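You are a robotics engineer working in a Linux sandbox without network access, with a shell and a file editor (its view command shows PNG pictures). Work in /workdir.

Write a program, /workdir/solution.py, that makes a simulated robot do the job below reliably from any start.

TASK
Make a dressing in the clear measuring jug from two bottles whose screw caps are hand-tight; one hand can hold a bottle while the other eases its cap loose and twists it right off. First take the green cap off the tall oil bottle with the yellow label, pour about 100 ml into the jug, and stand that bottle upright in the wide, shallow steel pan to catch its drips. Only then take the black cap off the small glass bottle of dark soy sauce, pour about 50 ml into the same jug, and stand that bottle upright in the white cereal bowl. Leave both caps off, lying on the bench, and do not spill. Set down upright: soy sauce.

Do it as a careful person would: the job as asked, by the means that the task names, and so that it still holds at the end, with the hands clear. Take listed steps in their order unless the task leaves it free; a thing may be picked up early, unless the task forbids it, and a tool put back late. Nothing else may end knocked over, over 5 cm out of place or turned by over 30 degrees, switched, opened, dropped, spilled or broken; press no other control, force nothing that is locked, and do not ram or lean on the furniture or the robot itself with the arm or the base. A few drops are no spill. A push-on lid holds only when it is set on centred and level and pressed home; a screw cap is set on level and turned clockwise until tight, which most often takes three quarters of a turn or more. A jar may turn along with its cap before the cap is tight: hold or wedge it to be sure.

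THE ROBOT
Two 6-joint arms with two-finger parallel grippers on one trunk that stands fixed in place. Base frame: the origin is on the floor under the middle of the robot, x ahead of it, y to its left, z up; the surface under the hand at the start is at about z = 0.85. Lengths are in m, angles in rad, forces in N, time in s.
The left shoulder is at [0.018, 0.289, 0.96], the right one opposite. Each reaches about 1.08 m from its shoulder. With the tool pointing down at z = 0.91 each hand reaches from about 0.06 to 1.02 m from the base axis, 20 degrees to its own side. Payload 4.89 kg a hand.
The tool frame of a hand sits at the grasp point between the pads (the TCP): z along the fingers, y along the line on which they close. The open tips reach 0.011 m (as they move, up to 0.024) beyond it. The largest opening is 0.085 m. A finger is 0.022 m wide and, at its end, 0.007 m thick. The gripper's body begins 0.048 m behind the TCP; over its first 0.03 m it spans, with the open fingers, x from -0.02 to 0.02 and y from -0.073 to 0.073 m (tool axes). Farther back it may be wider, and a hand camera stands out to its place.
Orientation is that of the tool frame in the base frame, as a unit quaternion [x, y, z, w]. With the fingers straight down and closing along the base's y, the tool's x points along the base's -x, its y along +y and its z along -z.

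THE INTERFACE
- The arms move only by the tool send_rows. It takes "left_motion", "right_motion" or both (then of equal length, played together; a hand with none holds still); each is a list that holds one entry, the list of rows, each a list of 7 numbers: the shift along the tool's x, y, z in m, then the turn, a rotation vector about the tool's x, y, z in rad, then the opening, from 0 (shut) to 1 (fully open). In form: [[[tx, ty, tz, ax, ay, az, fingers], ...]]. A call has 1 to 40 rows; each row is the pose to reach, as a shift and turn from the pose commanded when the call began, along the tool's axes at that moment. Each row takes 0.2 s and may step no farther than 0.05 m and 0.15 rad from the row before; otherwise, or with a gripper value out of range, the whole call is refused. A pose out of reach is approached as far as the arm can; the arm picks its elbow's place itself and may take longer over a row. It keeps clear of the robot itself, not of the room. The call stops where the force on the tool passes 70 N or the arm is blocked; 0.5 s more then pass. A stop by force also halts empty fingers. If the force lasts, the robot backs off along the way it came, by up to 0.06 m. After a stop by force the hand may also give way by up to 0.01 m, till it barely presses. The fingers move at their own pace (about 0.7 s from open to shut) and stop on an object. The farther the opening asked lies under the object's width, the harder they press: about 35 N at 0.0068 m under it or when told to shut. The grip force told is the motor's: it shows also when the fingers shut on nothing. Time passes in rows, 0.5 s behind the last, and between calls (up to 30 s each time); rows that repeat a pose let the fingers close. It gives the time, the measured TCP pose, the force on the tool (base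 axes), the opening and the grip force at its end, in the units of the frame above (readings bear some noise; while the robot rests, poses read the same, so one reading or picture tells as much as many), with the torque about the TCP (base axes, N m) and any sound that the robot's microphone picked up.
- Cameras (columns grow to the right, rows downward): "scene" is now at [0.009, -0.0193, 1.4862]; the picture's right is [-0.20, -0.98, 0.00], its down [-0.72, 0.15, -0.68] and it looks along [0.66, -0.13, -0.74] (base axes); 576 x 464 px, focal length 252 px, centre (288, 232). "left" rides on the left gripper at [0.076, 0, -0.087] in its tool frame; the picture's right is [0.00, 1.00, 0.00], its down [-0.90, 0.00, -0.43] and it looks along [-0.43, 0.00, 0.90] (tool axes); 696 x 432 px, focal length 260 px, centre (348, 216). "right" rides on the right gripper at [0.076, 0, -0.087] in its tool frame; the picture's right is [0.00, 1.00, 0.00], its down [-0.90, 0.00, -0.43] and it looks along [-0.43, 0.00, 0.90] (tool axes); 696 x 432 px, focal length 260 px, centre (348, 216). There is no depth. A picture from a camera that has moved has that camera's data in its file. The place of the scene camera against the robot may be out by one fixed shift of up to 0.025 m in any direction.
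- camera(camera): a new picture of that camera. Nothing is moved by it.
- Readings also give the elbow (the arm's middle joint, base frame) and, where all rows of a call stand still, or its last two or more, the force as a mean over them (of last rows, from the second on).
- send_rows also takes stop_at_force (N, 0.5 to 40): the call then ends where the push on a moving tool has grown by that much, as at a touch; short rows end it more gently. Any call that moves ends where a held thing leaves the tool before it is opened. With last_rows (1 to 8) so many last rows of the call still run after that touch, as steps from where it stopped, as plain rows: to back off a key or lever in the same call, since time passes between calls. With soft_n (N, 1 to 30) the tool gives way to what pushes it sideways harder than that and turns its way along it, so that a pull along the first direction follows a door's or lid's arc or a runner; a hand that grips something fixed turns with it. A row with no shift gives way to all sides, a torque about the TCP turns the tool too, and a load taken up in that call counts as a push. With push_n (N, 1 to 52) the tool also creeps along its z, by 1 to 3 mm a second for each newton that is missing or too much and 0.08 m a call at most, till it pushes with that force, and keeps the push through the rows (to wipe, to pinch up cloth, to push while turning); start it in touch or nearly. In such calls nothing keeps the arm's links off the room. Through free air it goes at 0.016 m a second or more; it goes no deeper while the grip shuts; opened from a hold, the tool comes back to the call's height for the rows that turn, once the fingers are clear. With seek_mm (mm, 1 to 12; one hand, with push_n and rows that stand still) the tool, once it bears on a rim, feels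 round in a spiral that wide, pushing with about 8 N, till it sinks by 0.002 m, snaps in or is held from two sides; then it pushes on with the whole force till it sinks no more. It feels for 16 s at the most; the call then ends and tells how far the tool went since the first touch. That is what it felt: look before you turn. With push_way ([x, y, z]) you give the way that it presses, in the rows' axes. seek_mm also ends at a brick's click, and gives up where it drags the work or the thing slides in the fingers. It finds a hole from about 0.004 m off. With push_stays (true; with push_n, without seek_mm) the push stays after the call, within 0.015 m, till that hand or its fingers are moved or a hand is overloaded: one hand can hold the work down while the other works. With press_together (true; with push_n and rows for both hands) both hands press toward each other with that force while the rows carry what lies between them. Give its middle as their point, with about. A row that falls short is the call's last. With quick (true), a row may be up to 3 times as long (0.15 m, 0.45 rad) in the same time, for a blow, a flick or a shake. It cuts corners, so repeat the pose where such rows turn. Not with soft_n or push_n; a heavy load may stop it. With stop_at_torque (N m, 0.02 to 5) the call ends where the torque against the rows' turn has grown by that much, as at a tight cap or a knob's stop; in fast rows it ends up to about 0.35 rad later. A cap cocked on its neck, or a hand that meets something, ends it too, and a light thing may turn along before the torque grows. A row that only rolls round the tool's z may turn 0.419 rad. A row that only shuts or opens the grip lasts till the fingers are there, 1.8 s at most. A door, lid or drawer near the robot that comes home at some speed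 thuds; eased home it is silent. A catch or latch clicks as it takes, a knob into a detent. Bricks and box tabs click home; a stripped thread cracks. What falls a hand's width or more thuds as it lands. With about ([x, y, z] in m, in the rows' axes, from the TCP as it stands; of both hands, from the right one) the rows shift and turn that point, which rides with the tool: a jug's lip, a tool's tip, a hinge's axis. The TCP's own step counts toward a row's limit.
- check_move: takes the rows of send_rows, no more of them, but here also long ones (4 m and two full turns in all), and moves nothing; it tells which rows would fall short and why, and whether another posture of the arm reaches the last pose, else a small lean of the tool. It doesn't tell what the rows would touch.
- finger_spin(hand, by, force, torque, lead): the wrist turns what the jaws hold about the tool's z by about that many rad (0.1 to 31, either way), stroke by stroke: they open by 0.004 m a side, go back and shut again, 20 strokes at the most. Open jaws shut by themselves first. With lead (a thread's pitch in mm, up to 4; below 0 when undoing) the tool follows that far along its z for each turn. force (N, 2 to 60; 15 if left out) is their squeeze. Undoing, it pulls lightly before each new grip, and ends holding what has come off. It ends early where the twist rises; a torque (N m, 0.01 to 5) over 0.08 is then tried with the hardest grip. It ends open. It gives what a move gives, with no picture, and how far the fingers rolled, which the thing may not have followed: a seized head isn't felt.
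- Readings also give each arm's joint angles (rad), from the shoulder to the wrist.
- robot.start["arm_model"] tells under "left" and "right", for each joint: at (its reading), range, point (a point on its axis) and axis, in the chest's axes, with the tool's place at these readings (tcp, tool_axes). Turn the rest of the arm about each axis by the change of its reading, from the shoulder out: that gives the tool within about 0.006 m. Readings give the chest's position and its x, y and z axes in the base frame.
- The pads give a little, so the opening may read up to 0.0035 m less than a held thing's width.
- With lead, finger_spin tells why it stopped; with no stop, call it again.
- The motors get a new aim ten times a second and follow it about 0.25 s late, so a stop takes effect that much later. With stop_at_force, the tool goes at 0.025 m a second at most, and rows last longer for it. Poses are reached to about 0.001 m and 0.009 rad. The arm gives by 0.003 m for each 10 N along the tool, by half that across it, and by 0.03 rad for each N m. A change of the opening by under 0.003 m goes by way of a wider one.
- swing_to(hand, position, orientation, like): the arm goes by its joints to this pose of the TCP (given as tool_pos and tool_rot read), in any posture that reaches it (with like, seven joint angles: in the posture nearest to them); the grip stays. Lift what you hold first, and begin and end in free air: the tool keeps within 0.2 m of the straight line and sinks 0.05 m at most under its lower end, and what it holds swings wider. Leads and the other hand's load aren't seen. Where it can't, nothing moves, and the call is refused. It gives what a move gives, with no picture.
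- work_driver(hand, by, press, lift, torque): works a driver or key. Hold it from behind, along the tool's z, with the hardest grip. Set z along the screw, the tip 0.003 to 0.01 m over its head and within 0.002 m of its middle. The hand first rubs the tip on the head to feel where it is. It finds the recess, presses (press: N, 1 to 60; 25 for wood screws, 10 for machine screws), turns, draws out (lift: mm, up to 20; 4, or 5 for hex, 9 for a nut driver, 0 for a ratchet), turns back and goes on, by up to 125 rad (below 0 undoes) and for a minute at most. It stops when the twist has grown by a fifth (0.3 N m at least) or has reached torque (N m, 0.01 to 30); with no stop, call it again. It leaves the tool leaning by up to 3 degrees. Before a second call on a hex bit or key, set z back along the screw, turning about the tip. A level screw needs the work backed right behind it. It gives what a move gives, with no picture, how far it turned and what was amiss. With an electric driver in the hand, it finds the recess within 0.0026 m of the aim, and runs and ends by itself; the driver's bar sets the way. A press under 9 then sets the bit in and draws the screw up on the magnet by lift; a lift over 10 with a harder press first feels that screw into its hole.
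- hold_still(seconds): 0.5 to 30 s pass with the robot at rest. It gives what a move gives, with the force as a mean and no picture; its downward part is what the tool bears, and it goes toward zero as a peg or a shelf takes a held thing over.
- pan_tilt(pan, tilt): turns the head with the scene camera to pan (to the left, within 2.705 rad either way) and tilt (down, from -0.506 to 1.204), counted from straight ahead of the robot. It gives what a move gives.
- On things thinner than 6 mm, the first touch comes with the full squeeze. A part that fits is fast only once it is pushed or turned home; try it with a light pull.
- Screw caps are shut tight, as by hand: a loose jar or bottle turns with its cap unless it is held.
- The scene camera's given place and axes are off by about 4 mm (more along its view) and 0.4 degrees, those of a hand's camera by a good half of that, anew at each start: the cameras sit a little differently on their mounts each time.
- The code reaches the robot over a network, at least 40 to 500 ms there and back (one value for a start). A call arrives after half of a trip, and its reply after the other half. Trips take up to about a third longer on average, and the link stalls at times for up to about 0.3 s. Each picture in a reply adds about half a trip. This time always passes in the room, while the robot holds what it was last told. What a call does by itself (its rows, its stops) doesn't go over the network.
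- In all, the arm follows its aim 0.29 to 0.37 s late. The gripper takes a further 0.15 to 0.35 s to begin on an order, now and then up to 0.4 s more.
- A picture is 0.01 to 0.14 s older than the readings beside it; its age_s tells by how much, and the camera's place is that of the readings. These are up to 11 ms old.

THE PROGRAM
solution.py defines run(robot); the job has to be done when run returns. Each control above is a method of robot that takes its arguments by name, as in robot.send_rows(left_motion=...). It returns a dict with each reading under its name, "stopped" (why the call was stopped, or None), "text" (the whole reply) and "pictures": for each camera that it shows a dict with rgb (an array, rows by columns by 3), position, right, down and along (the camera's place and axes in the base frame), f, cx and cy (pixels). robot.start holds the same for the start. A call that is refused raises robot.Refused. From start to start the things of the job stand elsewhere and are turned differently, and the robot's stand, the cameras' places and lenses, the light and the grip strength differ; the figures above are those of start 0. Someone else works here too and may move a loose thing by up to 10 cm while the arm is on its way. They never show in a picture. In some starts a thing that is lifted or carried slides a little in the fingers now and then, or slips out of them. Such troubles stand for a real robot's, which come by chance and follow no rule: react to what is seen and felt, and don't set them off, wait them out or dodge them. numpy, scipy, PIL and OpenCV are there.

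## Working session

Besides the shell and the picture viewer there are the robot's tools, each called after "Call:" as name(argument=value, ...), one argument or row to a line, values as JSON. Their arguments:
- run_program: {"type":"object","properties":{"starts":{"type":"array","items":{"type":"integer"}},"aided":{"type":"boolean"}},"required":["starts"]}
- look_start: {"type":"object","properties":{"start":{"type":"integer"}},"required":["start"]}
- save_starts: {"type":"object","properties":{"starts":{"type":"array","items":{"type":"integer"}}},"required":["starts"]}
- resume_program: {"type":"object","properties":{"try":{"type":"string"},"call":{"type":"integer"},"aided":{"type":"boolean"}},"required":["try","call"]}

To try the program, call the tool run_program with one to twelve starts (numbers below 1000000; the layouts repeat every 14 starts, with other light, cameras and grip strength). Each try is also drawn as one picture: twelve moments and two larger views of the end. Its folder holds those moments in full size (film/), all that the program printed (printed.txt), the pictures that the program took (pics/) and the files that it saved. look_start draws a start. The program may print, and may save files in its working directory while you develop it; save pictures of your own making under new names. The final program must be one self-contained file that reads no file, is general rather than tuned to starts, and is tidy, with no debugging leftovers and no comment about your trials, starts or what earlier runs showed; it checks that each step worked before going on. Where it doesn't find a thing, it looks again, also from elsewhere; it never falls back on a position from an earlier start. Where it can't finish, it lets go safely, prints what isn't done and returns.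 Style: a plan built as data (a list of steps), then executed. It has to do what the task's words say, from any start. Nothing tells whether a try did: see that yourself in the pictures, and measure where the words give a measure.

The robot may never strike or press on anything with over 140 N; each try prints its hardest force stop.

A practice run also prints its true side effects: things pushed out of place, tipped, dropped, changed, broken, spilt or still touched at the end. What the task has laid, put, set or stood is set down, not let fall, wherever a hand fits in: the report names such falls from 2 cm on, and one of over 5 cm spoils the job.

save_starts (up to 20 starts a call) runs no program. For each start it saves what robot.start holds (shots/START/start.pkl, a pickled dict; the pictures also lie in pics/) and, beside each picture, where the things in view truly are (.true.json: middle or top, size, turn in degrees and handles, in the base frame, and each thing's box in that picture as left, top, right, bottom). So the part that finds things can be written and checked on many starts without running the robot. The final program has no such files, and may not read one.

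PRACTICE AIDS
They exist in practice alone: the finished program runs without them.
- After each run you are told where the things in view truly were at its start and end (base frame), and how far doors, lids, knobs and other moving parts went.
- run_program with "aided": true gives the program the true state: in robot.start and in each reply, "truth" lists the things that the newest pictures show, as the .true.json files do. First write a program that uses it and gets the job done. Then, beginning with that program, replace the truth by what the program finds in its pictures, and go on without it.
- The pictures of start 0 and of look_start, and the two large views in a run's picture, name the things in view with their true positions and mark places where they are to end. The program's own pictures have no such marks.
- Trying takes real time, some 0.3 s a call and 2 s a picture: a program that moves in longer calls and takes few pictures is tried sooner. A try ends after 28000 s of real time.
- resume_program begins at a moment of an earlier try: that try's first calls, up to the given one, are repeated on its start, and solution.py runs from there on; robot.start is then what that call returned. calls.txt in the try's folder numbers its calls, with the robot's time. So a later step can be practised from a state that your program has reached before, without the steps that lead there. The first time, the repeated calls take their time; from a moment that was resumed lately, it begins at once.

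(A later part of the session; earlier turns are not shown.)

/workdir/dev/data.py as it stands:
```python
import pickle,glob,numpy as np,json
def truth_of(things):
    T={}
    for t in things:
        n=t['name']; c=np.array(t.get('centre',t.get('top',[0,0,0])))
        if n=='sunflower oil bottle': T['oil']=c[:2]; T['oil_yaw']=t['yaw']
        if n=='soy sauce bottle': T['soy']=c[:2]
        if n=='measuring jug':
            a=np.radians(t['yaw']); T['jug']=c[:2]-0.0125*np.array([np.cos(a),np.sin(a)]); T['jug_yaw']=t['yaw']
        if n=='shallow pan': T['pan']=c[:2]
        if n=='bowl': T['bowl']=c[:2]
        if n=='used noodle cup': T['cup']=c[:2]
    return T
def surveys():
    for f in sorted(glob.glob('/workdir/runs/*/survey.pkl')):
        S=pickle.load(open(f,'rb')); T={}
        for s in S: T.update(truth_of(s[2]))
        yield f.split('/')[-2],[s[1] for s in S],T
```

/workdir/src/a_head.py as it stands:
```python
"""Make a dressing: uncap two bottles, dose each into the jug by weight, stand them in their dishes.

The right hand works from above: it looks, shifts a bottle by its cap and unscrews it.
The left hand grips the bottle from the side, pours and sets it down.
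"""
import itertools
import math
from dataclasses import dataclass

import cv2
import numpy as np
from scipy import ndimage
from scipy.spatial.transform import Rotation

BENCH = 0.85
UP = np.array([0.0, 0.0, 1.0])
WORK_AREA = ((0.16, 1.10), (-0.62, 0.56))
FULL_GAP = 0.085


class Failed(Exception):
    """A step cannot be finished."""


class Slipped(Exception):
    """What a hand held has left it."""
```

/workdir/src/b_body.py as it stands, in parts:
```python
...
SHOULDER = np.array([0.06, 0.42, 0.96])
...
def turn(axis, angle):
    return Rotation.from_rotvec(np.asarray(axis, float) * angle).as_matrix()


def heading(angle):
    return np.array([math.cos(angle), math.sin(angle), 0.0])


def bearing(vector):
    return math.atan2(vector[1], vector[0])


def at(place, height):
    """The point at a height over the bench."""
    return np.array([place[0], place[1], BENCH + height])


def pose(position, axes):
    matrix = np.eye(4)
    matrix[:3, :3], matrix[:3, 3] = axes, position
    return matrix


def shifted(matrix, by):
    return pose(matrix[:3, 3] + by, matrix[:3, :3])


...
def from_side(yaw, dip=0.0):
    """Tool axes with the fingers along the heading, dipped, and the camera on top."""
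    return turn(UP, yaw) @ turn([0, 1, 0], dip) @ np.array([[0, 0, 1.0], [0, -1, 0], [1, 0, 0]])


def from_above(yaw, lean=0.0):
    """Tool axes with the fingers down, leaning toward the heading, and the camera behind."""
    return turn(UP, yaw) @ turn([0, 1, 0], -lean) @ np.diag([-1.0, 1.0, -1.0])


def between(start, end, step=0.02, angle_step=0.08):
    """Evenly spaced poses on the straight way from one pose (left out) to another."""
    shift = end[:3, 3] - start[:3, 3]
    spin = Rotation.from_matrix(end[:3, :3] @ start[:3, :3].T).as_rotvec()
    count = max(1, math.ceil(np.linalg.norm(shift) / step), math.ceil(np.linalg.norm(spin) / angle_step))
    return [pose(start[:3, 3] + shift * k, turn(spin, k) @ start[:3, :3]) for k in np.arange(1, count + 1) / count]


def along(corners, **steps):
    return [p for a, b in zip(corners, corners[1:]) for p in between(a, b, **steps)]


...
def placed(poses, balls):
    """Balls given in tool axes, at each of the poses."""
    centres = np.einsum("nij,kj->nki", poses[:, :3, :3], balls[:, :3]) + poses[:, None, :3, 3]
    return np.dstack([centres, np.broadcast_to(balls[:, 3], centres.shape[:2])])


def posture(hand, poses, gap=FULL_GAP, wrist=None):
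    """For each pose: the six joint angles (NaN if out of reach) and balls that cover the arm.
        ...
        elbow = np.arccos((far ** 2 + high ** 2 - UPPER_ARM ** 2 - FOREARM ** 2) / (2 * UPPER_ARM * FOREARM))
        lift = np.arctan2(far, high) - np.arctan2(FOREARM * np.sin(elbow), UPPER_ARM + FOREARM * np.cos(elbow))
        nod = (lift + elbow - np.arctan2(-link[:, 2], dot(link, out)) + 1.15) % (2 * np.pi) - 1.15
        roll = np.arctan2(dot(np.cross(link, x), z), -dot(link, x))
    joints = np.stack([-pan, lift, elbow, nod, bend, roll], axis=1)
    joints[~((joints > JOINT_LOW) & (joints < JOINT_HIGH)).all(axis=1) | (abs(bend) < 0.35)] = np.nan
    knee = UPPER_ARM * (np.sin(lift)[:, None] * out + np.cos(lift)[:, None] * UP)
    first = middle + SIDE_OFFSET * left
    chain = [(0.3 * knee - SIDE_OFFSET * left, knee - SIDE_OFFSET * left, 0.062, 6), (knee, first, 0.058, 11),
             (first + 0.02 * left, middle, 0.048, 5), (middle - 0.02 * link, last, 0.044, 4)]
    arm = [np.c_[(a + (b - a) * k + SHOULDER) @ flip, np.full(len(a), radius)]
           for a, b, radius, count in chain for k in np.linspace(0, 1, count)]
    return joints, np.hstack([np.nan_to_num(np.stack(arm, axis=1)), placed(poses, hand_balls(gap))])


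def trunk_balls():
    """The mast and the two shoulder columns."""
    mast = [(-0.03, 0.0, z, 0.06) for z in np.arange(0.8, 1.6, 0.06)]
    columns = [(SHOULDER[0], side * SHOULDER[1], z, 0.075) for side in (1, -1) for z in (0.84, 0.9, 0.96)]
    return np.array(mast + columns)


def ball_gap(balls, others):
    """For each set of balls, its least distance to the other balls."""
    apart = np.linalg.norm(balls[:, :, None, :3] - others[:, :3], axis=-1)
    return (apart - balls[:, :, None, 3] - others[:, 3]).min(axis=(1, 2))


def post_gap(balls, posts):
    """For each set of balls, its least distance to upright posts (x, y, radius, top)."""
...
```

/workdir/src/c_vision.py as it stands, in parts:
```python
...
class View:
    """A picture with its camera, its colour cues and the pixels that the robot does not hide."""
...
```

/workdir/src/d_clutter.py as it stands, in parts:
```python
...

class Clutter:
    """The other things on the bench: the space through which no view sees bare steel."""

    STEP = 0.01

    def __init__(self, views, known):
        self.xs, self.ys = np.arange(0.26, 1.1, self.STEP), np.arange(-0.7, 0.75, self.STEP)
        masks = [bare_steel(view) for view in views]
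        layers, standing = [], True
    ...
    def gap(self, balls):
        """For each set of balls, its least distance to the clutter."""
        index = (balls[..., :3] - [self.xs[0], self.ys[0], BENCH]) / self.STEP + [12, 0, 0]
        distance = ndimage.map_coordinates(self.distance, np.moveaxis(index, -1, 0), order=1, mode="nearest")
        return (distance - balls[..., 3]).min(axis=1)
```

View /workdir/m.png

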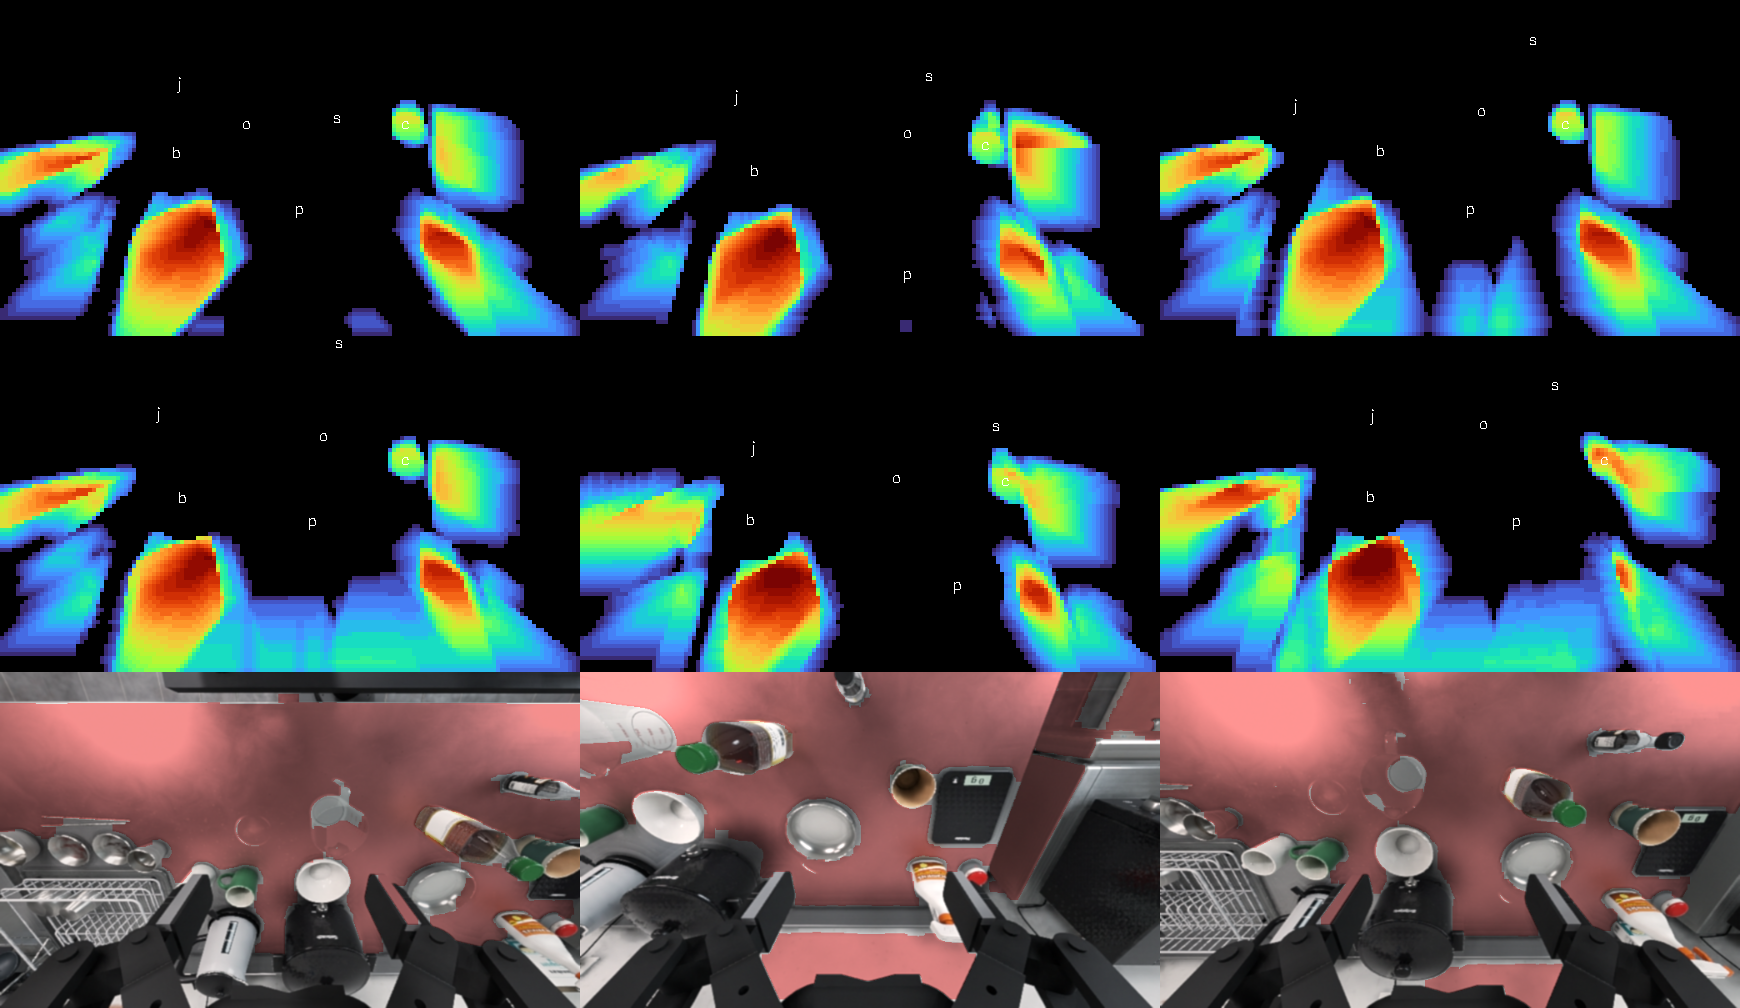

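```bash
cd /workdir/src; cat > e_scene.py <<'E'
# ---------------------------------------------------------------- the things and the room between them


@dataclass(frozen=True)
class Bottle:
    name: str
    title: str
    square: bool
    width: float
    profile: tuple      # (height, radius) of balls that cover it
    mouth: float        # height of the open mouth
    mouth_radius: float
    cap_top: float
    cap_width: float
    grip_height: float
    dip: float          # how far the holding hand points down
    density: float      # g per ml
    ml_per_degree: float
    first_tilt: float   # degrees; nothing runs out yet, even of a fuller bottle

    @property
    def cap(self):
        return self.name + " cap"


OIL = Bottle("oil", "oil bottle", True, 0.078,
             ((0.04, 0.048), (0.075, 0.048), (0.11, 0.048), (0.145, 0.048), (0.175, 0.046), (0.21, 0.034),
              (0.238, 0.021), (0.262, 0.018)),
             0.273, 0.013, 0.276, 0.037, 0.118, math.radians(4), 0.92, 45.0, 62.0)
SOY = Bottle("soy", "soy sauce bottle", False, 0.046,
             ((0.022, 0.025), (0.045, 0.025), (0.068, 0.025), (0.09, 0.024), (0.115, 0.019), (0.137, 0.014),
              (0.155, 0.014), (0.173, 0.014)),
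             0.183, 0.01, 0.186, 0.028, 0.085, math.radians(12), 1.15, 9.0, 66.0)

# Upright posts (radius, height) that cover each thing where it stands.
POSTS = {
    "oil": ((0.046, 0.2), (0.034, 0.232), (0.021, 0.282)),
    "soy": ((0.024, 0.118), (0.015, 0.19)),
    "jug": ((0.062, 0.146),),
    "pan": ((0.094, 0.049),),
    "bowl": ((0.077, 0.068),),
    "oil cap": ((0.02, 0.025),),
    "soy cap": ((0.016, 0.025),),
}
FLOORS = {"pan": 0.004, "bowl": 0.008}
JUG_RIM = 0.145
ROOMY = 0.03
TOP_GRIP = 0.0          # the fingers' grasp point over the top of a cap
HOVER = 0.06


def bottle_balls(bottle, foot, tool):
    """Balls that cover a bottle standing at foot, in the axes of a tool pose."""
    rim = 0.54 * bottle.width - 0.01
    balls = [(0, 0, height, radius) for height, radius in bottle.profile]
    balls = np.array(balls + [(*(rim * heading(a))[:2], 0.01, 0.012) for a in np.arange(8) * np.pi / 4])
    balls[:, :3] = (balls[:, :3] + foot - tool[:3, 3]) @ tool[:3, :3]
    return balls


def side_grip(bottle, place, yaw, floor=0.0):
    return pose(at(place, floor + bottle.grip_height), from_side(yaw, bottle.dip))


class Scene:
    """Where things stand, and how much room the arms have among them."""

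    def __init__(self):
        self.places = {}
        self.turns = {}
        self.clutter = None

    def posts(self, ignore=()):
        posts = [(*place, radius, BENCH + height) for name, place in self.places.items() if name not in ignore
                 for radius, height in POSTS[name]]
        if "jug" in self.places:
            handle = heading(self.turns["jug"])[:2]
            posts += [(*(self.places["jug"] + reach * handle), radius, BENCH + JUG_RIM)
                      for reach, radius in ((0.08, 0.022), (-0.052, 0.026))]
        return posts

    def room(self, hand, poses, gap=FULL_GAP, load=None, ignore=(), others=None, wrist=None):
        """For each pose, the least distance of the arm and its load from all else; -1 if out of reach."""
        poses = np.asarray(poses).reshape(-1, 4, 4)
        joints, balls = posture(hand, poses, gap, wrist)
        room = (balls[..., 2] - balls[..., 3]).min(axis=1) - BENCH
        room = np.minimum(room, ball_gap(balls[:, 12:], trunk_balls()))
        if load is not None:
            balls = np.hstack([balls, placed(poses, load)])
        room = np.minimum(room, post_gap(balls, self.posts(ignore)))
        if self.clutter:
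            room = np.minimum(room, self.clutter.gap(balls))
        if others is not None:
            room = np.minimum(room, ball_gap(balls, others))
        return np.where(np.isnan(joints[:, 0]), -1.0, room)

    def route(self, hand, start, goal, **limits):
        """Corner poses of a short, low way that keeps its distance from everything."""
        enough = min(ROOMY, *self.room(hand, [start, goal], **limits)) - 0.003
        middles = [between(start, goal, 9, 9)[0]]
        middles[0] = pose((start[:3, 3] + goal[:3, 3]) / 2,
                          turn(Rotation.from_matrix(goal[:3, :3] @ start[:3, :3].T).as_rotvec(), 0.5) @ start[:3, :3])
        ways = [(0.0, [start, goal])]
        low, offsets = min(start[2, 3], goal[2, 3]), (0, -0.08, 0.08, -0.16, 0.16)
        turned = pose(middles[0][:3, 3], turn(UP, np.pi) @ middles[0][:3, :3])
        for rise, dx, dy in itertools.product(np.arange(0, 0.41, 0.04), offsets, offsets):
            lifted = lambda p: shifted(p, UP * max(0, low + rise - p[2, 3]))
            for extra, middle in ((0, middles[0]), (0.3, turned))[:2 if hand == "right" else 1]:
                corners = [start, lifted(start), lifted(shifted(middle, [dx, dy, 0])), lifted(goal), goal]
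                ways.append((0.01 + 2 * rise + math.hypot(dx, dy) + extra, corners))
        best = (0.004, None)
        for _, corners in sorted(ways, key=lambda way: way[0]):
            if self.room(hand, corners[1:-1] or [goal], **limits).min() < min(enough, best[0]):
                continue
            poses = along(corners, step=0.025, angle_step=0.12)
            if not abs(np.diff(posture(hand, [start] + poses, wrist=limits.get("wrist"))[0], axis=0)).max() < 0.6:
                continue
            room = self.room(hand, poses, **limits).min()
            if room >= enough:
                return corners
            best = max(best, (room, corners), key=lambda found: found[0])
        if best[1] is None:
            raise Failed(f"the {hand} hand has no clear way")
        return best[1]

    def side_room(self, bottle, grips, ignore):
        """The room of the left hand that comes to, or leaves, each of the side grips."""
        grips = np.array(grips)
        clear = grips.copy()
        clear[:, :3, 3] -= 0.09 * grips[:, :3, 2]
        room = np.full(len(grips), np.inf)
        for poses, rise in ((grips, 0), (clear, 0), (clear, 0.07), (clear, 0.15), (grips, 0.1)):
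            poses = poses.copy()
            poses[:, 2, 3] += rise
            fit = room > 0
            if fit.any():
                room[fit] = np.minimum(room[fit], self.room("left", poses[fit], ignore=ignore))
        return room

    def work_spot(self, bottle, stay_bonus=0.012):
        """The place and heading at which the left hand can hold the bottle under the right."""
        here = self.places[bottle.name]
        yaws = np.radians(np.arange(-100, 31, 10))
        own = self.turns[bottle.name] + np.arange(-2, 2) * np.pi / 2 if bottle.square else yaws
        options = [(here, yaw) for yaw in own]
        options += [(np.array([x, y]), yaw) for x in np.arange(0.36, 0.67, 0.03)
                    for y in np.arange(-0.22, 0.3, 0.03) for yaw in yaws]
        places = np.array([place for place, _ in options])
        grips = np.array([side_grip(bottle, place, yaw) for place, yaw in options])
        load = bottle_balls(bottle, at(here, 0), grips[0])
        room = self.side_room(bottle, grips, [bottle.name])
        room = np.minimum(room, post_gap(placed(grips, load), self.posts([bottle.name])))
        over = [pose(at(place, bottle.cap_top + HOVER + 0.015), from_above(yaw + np.pi / 2)) for place, yaw in options]
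        room = np.minimum(room, self.room("right", over, ignore=[bottle.name]))
        moved = np.linalg.norm(places - here, axis=1)
        merit = np.minimum(room, 0.045) - 0.04 * moved + stay_bonus * (moved == 0)
        best = int(merit.argmax())
        if room[best] < 0.008:
            raise Failed(f"there is no room to hold the {bottle.title}")
        return *options[best], room[best]

    def dish_grip(self, bottle, dish):
        """The side grip with which the bottle stands in the dish and the hand gets away."""
        yaws = np.radians(np.arange(-120, 51, 5))
        grips = [side_grip(bottle, self.places[dish], yaw, FLOORS[dish]) for yaw in yaws]
        room = self.side_room(bottle, grips, [bottle.name, dish])
        natural = bearing(self.places[dish] - SHOULDER[:2])
        best = int((np.minimum(room, 0.05) - 0.01 * abs(yaws - natural)).argmax())
        if room[best] < 0.002:
            raise Failed(f"the hand cannot reach into the {dish}")
        return grips[best], room[best]

    def pouring(self, bottle, load, foot, axis):
        """A function from tilt in degrees to the tool pose that keeps the bottle's lip over the jug.

        foot and axis give the bottle in tool axes.
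        """
        tilts = np.arange(0.0, 116.0, 5.0)
        lifts = np.arange(0.03, 0.24, 0.01)
        first = np.flatnonzero(tilts >= bottle.first_tilt)[0]
        aside = 0.012 + (0.1 + bottle.width) * np.clip(1 - tilts / (bottle.first_tilt - 10), 0, 1)
        best = (-np.inf, None)
        for yaw, side in itertools.product(np.radians(np.arange(-80, 11, 10)), (1, -1)):
            level = from_side(yaw, bottle.dip)
            lean = np.cross(level @ axis, UP)
            level = turn(lean, 1) @ level
            toward = side * heading(yaw - np.pi / 2)
            lip = foot + bottle.mouth * axis + bottle.mouth_radius * (toward @ level)

            def tool(tilt, lift, level=level, toward=toward, lip=lip):
                axes = turn(np.cross(UP, toward), math.radians(tilt)) @ level
                point = at(self.places["jug"], JUG_RIM + lift) - np.interp(tilt, tilts, aside) * toward
                return pose(point - axes @ lip, axes)

            poses = np.repeat([[tool(tilt, 0)] for tilt in tilts], len(lifts), axis=1)
            poses[..., 2, 3] += lifts
            poses = poses.reshape(-1, 4, 4)
            held = placed(poses, load)
            room = np.minimum(self.room("left", poses, bottle.width, load, [bottle.name]),
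                              (held[..., 2] - held[..., 3]).min(axis=1) - BENCH - 0.01)
            fits = (room > 0.018).reshape(len(tilts), -1)
            if not fits.any(axis=1).all():
                continue
            needed = np.maximum.accumulate(lifts[fits.argmax(axis=1)][::-1])[::-1]
            merit = -needed[first + 2:].mean() - 0.3 * needed[first] - 0.01 * abs(yaw + 0.6) - 0.02 * (side < 0)
            if merit > best[0]:
                best = (merit, lambda tilt, tool=tool, needed=needed: tool(tilt, np.interp(tilt, tilts, needed)))
                self.note = (round(math.degrees(yaw)), side, needed[[0, first, first + 2, first + 4]].round(2))
        if best[1] is None:
            raise Failed("there is no room to pour")
        return best[1]


E
cd ../dev; cat > tp.py <<'E'
import time,sys,json
exec(''.join(open('/workdir/src/'+f).read() for f in('a_head.py','b_body.py','c_vision.py','d_clutter.py','e_scene.py')))
from data import *
CL={}
for name,pics,T in surveys():
    CL[int(name.split('start')[1])%14]=Clutter([View(p) for p in pics],[(*T[k],r) for k,r in(('oil',.085),('soy',.055),('jug',.12),('pan',.115),('bowl',.1))])
same={7:1,8:6,9:1,10:2,11:0,12:2,13:0}
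for s in range(14):
    T={}
    for ss in (s,s+14):
      for f in glob.glob(f'/workdir/shots/{ss}/pics/*.true.json'): T.update(truth_of(json.load(open(f))['things']))
    S=Scene(); S.places={k:T[k] for k in('oil','soy','jug','pan','bowl')}; S.turns={'oil':np.radians(T['oil_yaw'])%(np.pi/2),'jug':np.radians(T['jug_yaw'])}; S.clutter=CL.get(s) or CL[same[s]]
    t=time.time(); print('==',s,end=' ')
    for b,dish in((OIL,'pan'),(SOY,'bowl')):
        try:
            p,yaw,room=S.work_spot(b); print(b.name,'move %.2f'%np.linalg.norm(p-S.places[b.name]),p.round(2),round(np.degrees(yaw)),'%.3f'%room,end=' | ')
            g=side_grip(b,p,yaw); load=bottle_balls(b,at(p,0),g)
            f=S.pouring(b,load,(at(p,0)-g[:3,3])@g[:3,:3],UP@g[:3,:3]); print('pour',S.note,end=' | ')
            g2,room=S.dish_grip(b,dish); print('dish',round(np.degrees(bearing(g2[:3,2]))),'%.3f'%room,end=' ')
            c=S.route('left',shifted(g,UP*.03),f(0),gap=b.width,load=load,ignore=[b.name]); print('z%.2f'%(max(x[2,3] for x in c)-BENCH-b.grip_height),end=' ')
            c=S.route('left',f(0),shifted(g2,UP*.09),gap=b.width,load=load,ignore=[b.name]); print('z%.2f'%(max(x[2,3] for x in c)-BENCH-b.grip_height),end='\n      ')
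        except Failed as e: print('FAILED',e,end='\n      ')
        S.places[b.name]=S.places[dish]
    print('%.1fs'%(time.time()-t),end='\r')
E
python3 tp.py | tr '\r' '\n'
```

```text
== 0 oil move 0.02 [ 0.57 -0.07] -40 0.048 | pour (-30, 1, array([0.17, 0.08, 0.06, 0.05])) | dish 20 0.025 z0.04 z0.09
      soy move 0.00 [0.55 0.14] -20 0.048 | pour (-70, 1, array([0.13, 0.08, 0.04, 0.04])) | dish -70 0.022 z0.09 z0.10
      6.7s
== 1 oil move 0.09 [0.66 0.05] 20 0.045 | pour (-30, 1, array([0.17, 0.08, 0.06, 0.05])) | FAILED the hand cannot reach into the pan
      soy move 0.00 [0.45 0.17] -10 0.068 | pour (-60, 1, array([0.13, 0.08, 0.04, 0.04])) | dish -60 0.042 z0.09 z0.10
      6.2s
== 2 oil move 0.05 [0.54 0.05] 10 0.064 | pour (-20, 1, array([0.23, 0.09, 0.06, 0.05])) | dish 5 0.058 z0.11 z0.10
      soy move 0.00 [0.36 0.23] 0 0.068 | pour (-30, 1, array([0.13, 0.08, 0.04, 0.03])) | dish -45 0.054 z0.11 z0.10
      6.8s
== 3 oil move 0.03 [0.51 0.08] -50 0.049 | pour (-40, 1, array([0.21, 0.08, 0.06, 0.05])) | dish 5 0.049 z0.08 z0.09
      soy move 0.00 [0.28 0.14] -20 0.068 | pour (-80, 1, array([0.16, 0.09, 0.04, 0.04])) | dish -45 0.041 z0.12 z0.12
      6.7s
== 4 oil move 0.00 [0.61 0.09] -3 0.057 | pour (-40, 1, array([0.17, 0.08, 0.06, 0.05])) | dish 40 0.040 z0.04 z0.09
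      soy move 0.06 [0.45 0.29] 10 0.049 | pour (-80, 1, array([0.13, 0.08, 0.04, 0.04])) | dish -60 0.014 z0.09 z0.10
      6.2s
== 5 oil move 0.00 [0.48 0.11] 10 0.062 | pour (-30, 1, array([0.17, 0.08, 0.06, 0.05])) | dish 25 0.062 z0.04 z0.09
      soy move 0.00 [0.38 0.29] 10 0.068 | pour (-30, 1, array([0.11, 0.08, 0.04, 0.03])) | dish -55 0.022 z0.07 z0.11
      6.4s
== 6 oil move 0.03 [0.51 0.05] -50 0.051 | pour (-30, 1, array([0.22, 0.08, 0.06, 0.05])) | dish 35 0.029 z0.09 z0.09
      soy move 0.04 [0.45 0.29] 10 0.047 | pour (-80, 1, array([0.13, 0.08, 0.04, 0.04])) | dish -35 0.020 z0.11 z0.10
      6.6s
== 7 oil move 0.09 [0.6  0.02] 10 0.047 | pour (-20, 1, array([0.22, 0.08, 0.06, 0.05])) | dish 30 0.045 z0.09 z0.09
      soy move 0.00 [0.35 0.15] -10 0.068 | pour (-30, 1, array([0.11, 0.08, 0.04, 0.03])) | dish -65 0.009 z0.07 z0.10
      7.3s
== 8 oil move 0.09 [0.63 0.08] 20 0.062 | pour (-10, 1, array([0.17, 0.08, 0.06, 0.05])) | FAILED the hand cannot reach into the pan
      soy move 0.00 [0.4  0.22] 0 0.068 | pour (-30, 1, array([0.11, 0.08, 0.04, 0.03])) | dish -40 0.010 z0.07 z0.10
      5.9s
== 9 oil move 0.00 [0.59 0.12] 21 0.047 | pour (-30, 1, array([0.21, 0.1 , 0.08, 0.06])) | dish 30 0.036 z0.08 z0.09
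      soy move 0.00 [0.39 0.23] 0 0.068 | pour (-10, 1, array([0.12, 0.08, 0.07, 0.05])) | dish -35 0.017 z0.08 z0.10
      7.1s
== 10 oil move 0.04 [0.51 0.08] 10 0.053 | pour (0, 1, array([0.17, 0.08, 0.06, 0.05])) | dish 25 0.058 z0.04 z0.09
      soy move 0.00 [0.38 0.25] 0 0.059 | pour (-10, 1, array([0.11, 0.08, 0.05, 0.03])) | dish -65 0.014 z0.07 z0.11
      6.5s
== 11 oil move 0.01 [ 0.51 -0.04] -20 0.065 | pour (-30, 1, array([0.22, 0.08, 0.06, 0.05])) | dish 20 0.063 z0.09 z0.09
      soy move 0.03 [0.45 0.23] 10 0.050 | pour (-70, 1, array([0.13, 0.08, 0.04, 0.04])) | dish -40 0.046 z0.11 z0.10
      6.6s
== 12 oil move 0.13 [0.6  0.11] 20 0.033 | pour (-50, 1, array([0.18, 0.08, 0.06, 0.05])) | FAILED the hand cannot reach into the pan
      soy move 0.00 [0.34 0.16] -10 0.068 | pour (-80, 1, array([0.13, 0.08, 0.04, 0.04])) | dish -85 0.019 z0.09 z0.10
      5.2s
== 13 oil move 0.05 [0.45 0.05] -10 0.052 | pour (-30, 1, array([0.17, 0.08, 0.06, 0.05])) | dish 0 0.056 z0.04 z0.09
      soy move 0.00 [0.43 0.21] 0 0.068 | pour (-70, 1, array([0.12, 0.08, 0.04, 0.04])) | dish -85 0.028 z0.08 z0.10
      4.2s
```

```bash
cd /workdir/dev; sed -i 's/solid = ndimage.binary_opening(solid, np.ones((3, 3))) \& standing/solid = ndimage.binary_opening(solid, blob(1 if height < 0.08 else 3)) \& standing/' ../src/d_clutter.py
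python3 - <<'E'
s=open('/workdir/src/d_clutter.py').read()
s=s.replace("class Clutter:","def blob(radius):\n    return np.hypot(*np.mgrid[-radius:radius + 1, -radius:radius + 1]) < radius + 0.5\n\n\nclass Clutter:")
open('/workdir/src/d_clutter.py','w').write(s)
E
sed -i 's/(knee, first, 0.058, 11)/(knee, first, 0.054, 11)/' ../src/b_body.py
cat > tp2.py <<'E'
exec(open('tp.py').read().split('for s in range(14)')[0])
for s in (1,8,12,7):
    T={}
    for ss in (s,s+14):
      for f in glob.glob(f'/workdir/shots/{ss}/pics/*.true.json'): T.update(truth_of(json.load(open(f))['things']))
    S=Scene(); S.places={k:T[k] for k in('oil','soy','jug','pan','bowl')}; S.turns={'oil':0,'jug':np.radians(T['jug_yaw'])}
    C=CL.get(s) or CL[same[s]]; H=C.solid.sum(2); print(s,T.get('cup'),'cupmax',H[25:42,95:112].max())
    b,dish=(OIL,'pan') if s!=7 else (SOY,'bowl')
    if s==7: S.places['oil']=T['pan']
    yaws=np.radians(np.arange(-90,51,10)); grips=[side_grip(b,S.places[dish],y,FLOORS[dish]) for y in yaws]
    print('  none',(S.side_room(b,grips,[b.name,dish])*1000).astype(int)); S.clutter=C
    print('  clut',(S.side_room(b,grips,[b.name,dish])*1000).astype(int))
E
python3 tp2.py
```

```text
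1 [0.62 0.31] cupmax 26
  none [-1000 -1000 -1000    85    89    89    89    89    84    89    89    77
 -1000 -1000 -1000]
  clut [-1000 -1000 -1000   -53   -51   -33   -20   -10    -2    10    31    61
 -1000 -1000 -1000]
8 None cupmax 22
  none [-1000 -1000 -1000 -1000 -1000    89    89    89    89    89    89    89
    89    64 -1000]
  clut [-1000 -1000 -1000 -1000   -16   -11   -10   -43   -37   -14    -3    23
    27    23 -1000]
12 None cupmax 15
  none [-1000 -1000 -1000 -1000    89    89    89    89    89    89    89    76
    46    -9 -1000]
  clut [-1000 -1000 -1000   -53   -50   -35   -14    -5    -5    -1     0    -4
    -7   -11 -1000]
7 None cupmax 26
  none [-1000   -32     3     0   -27   -23   -50   -54   -54 -1000 -1000 -1000
 -1000 -1000 -1000]
  clut [-1000   -32     3     0   -27   -23   -50   -54   -54 -1000 -1000 -1000
 -1000 -1000 -1000]
```

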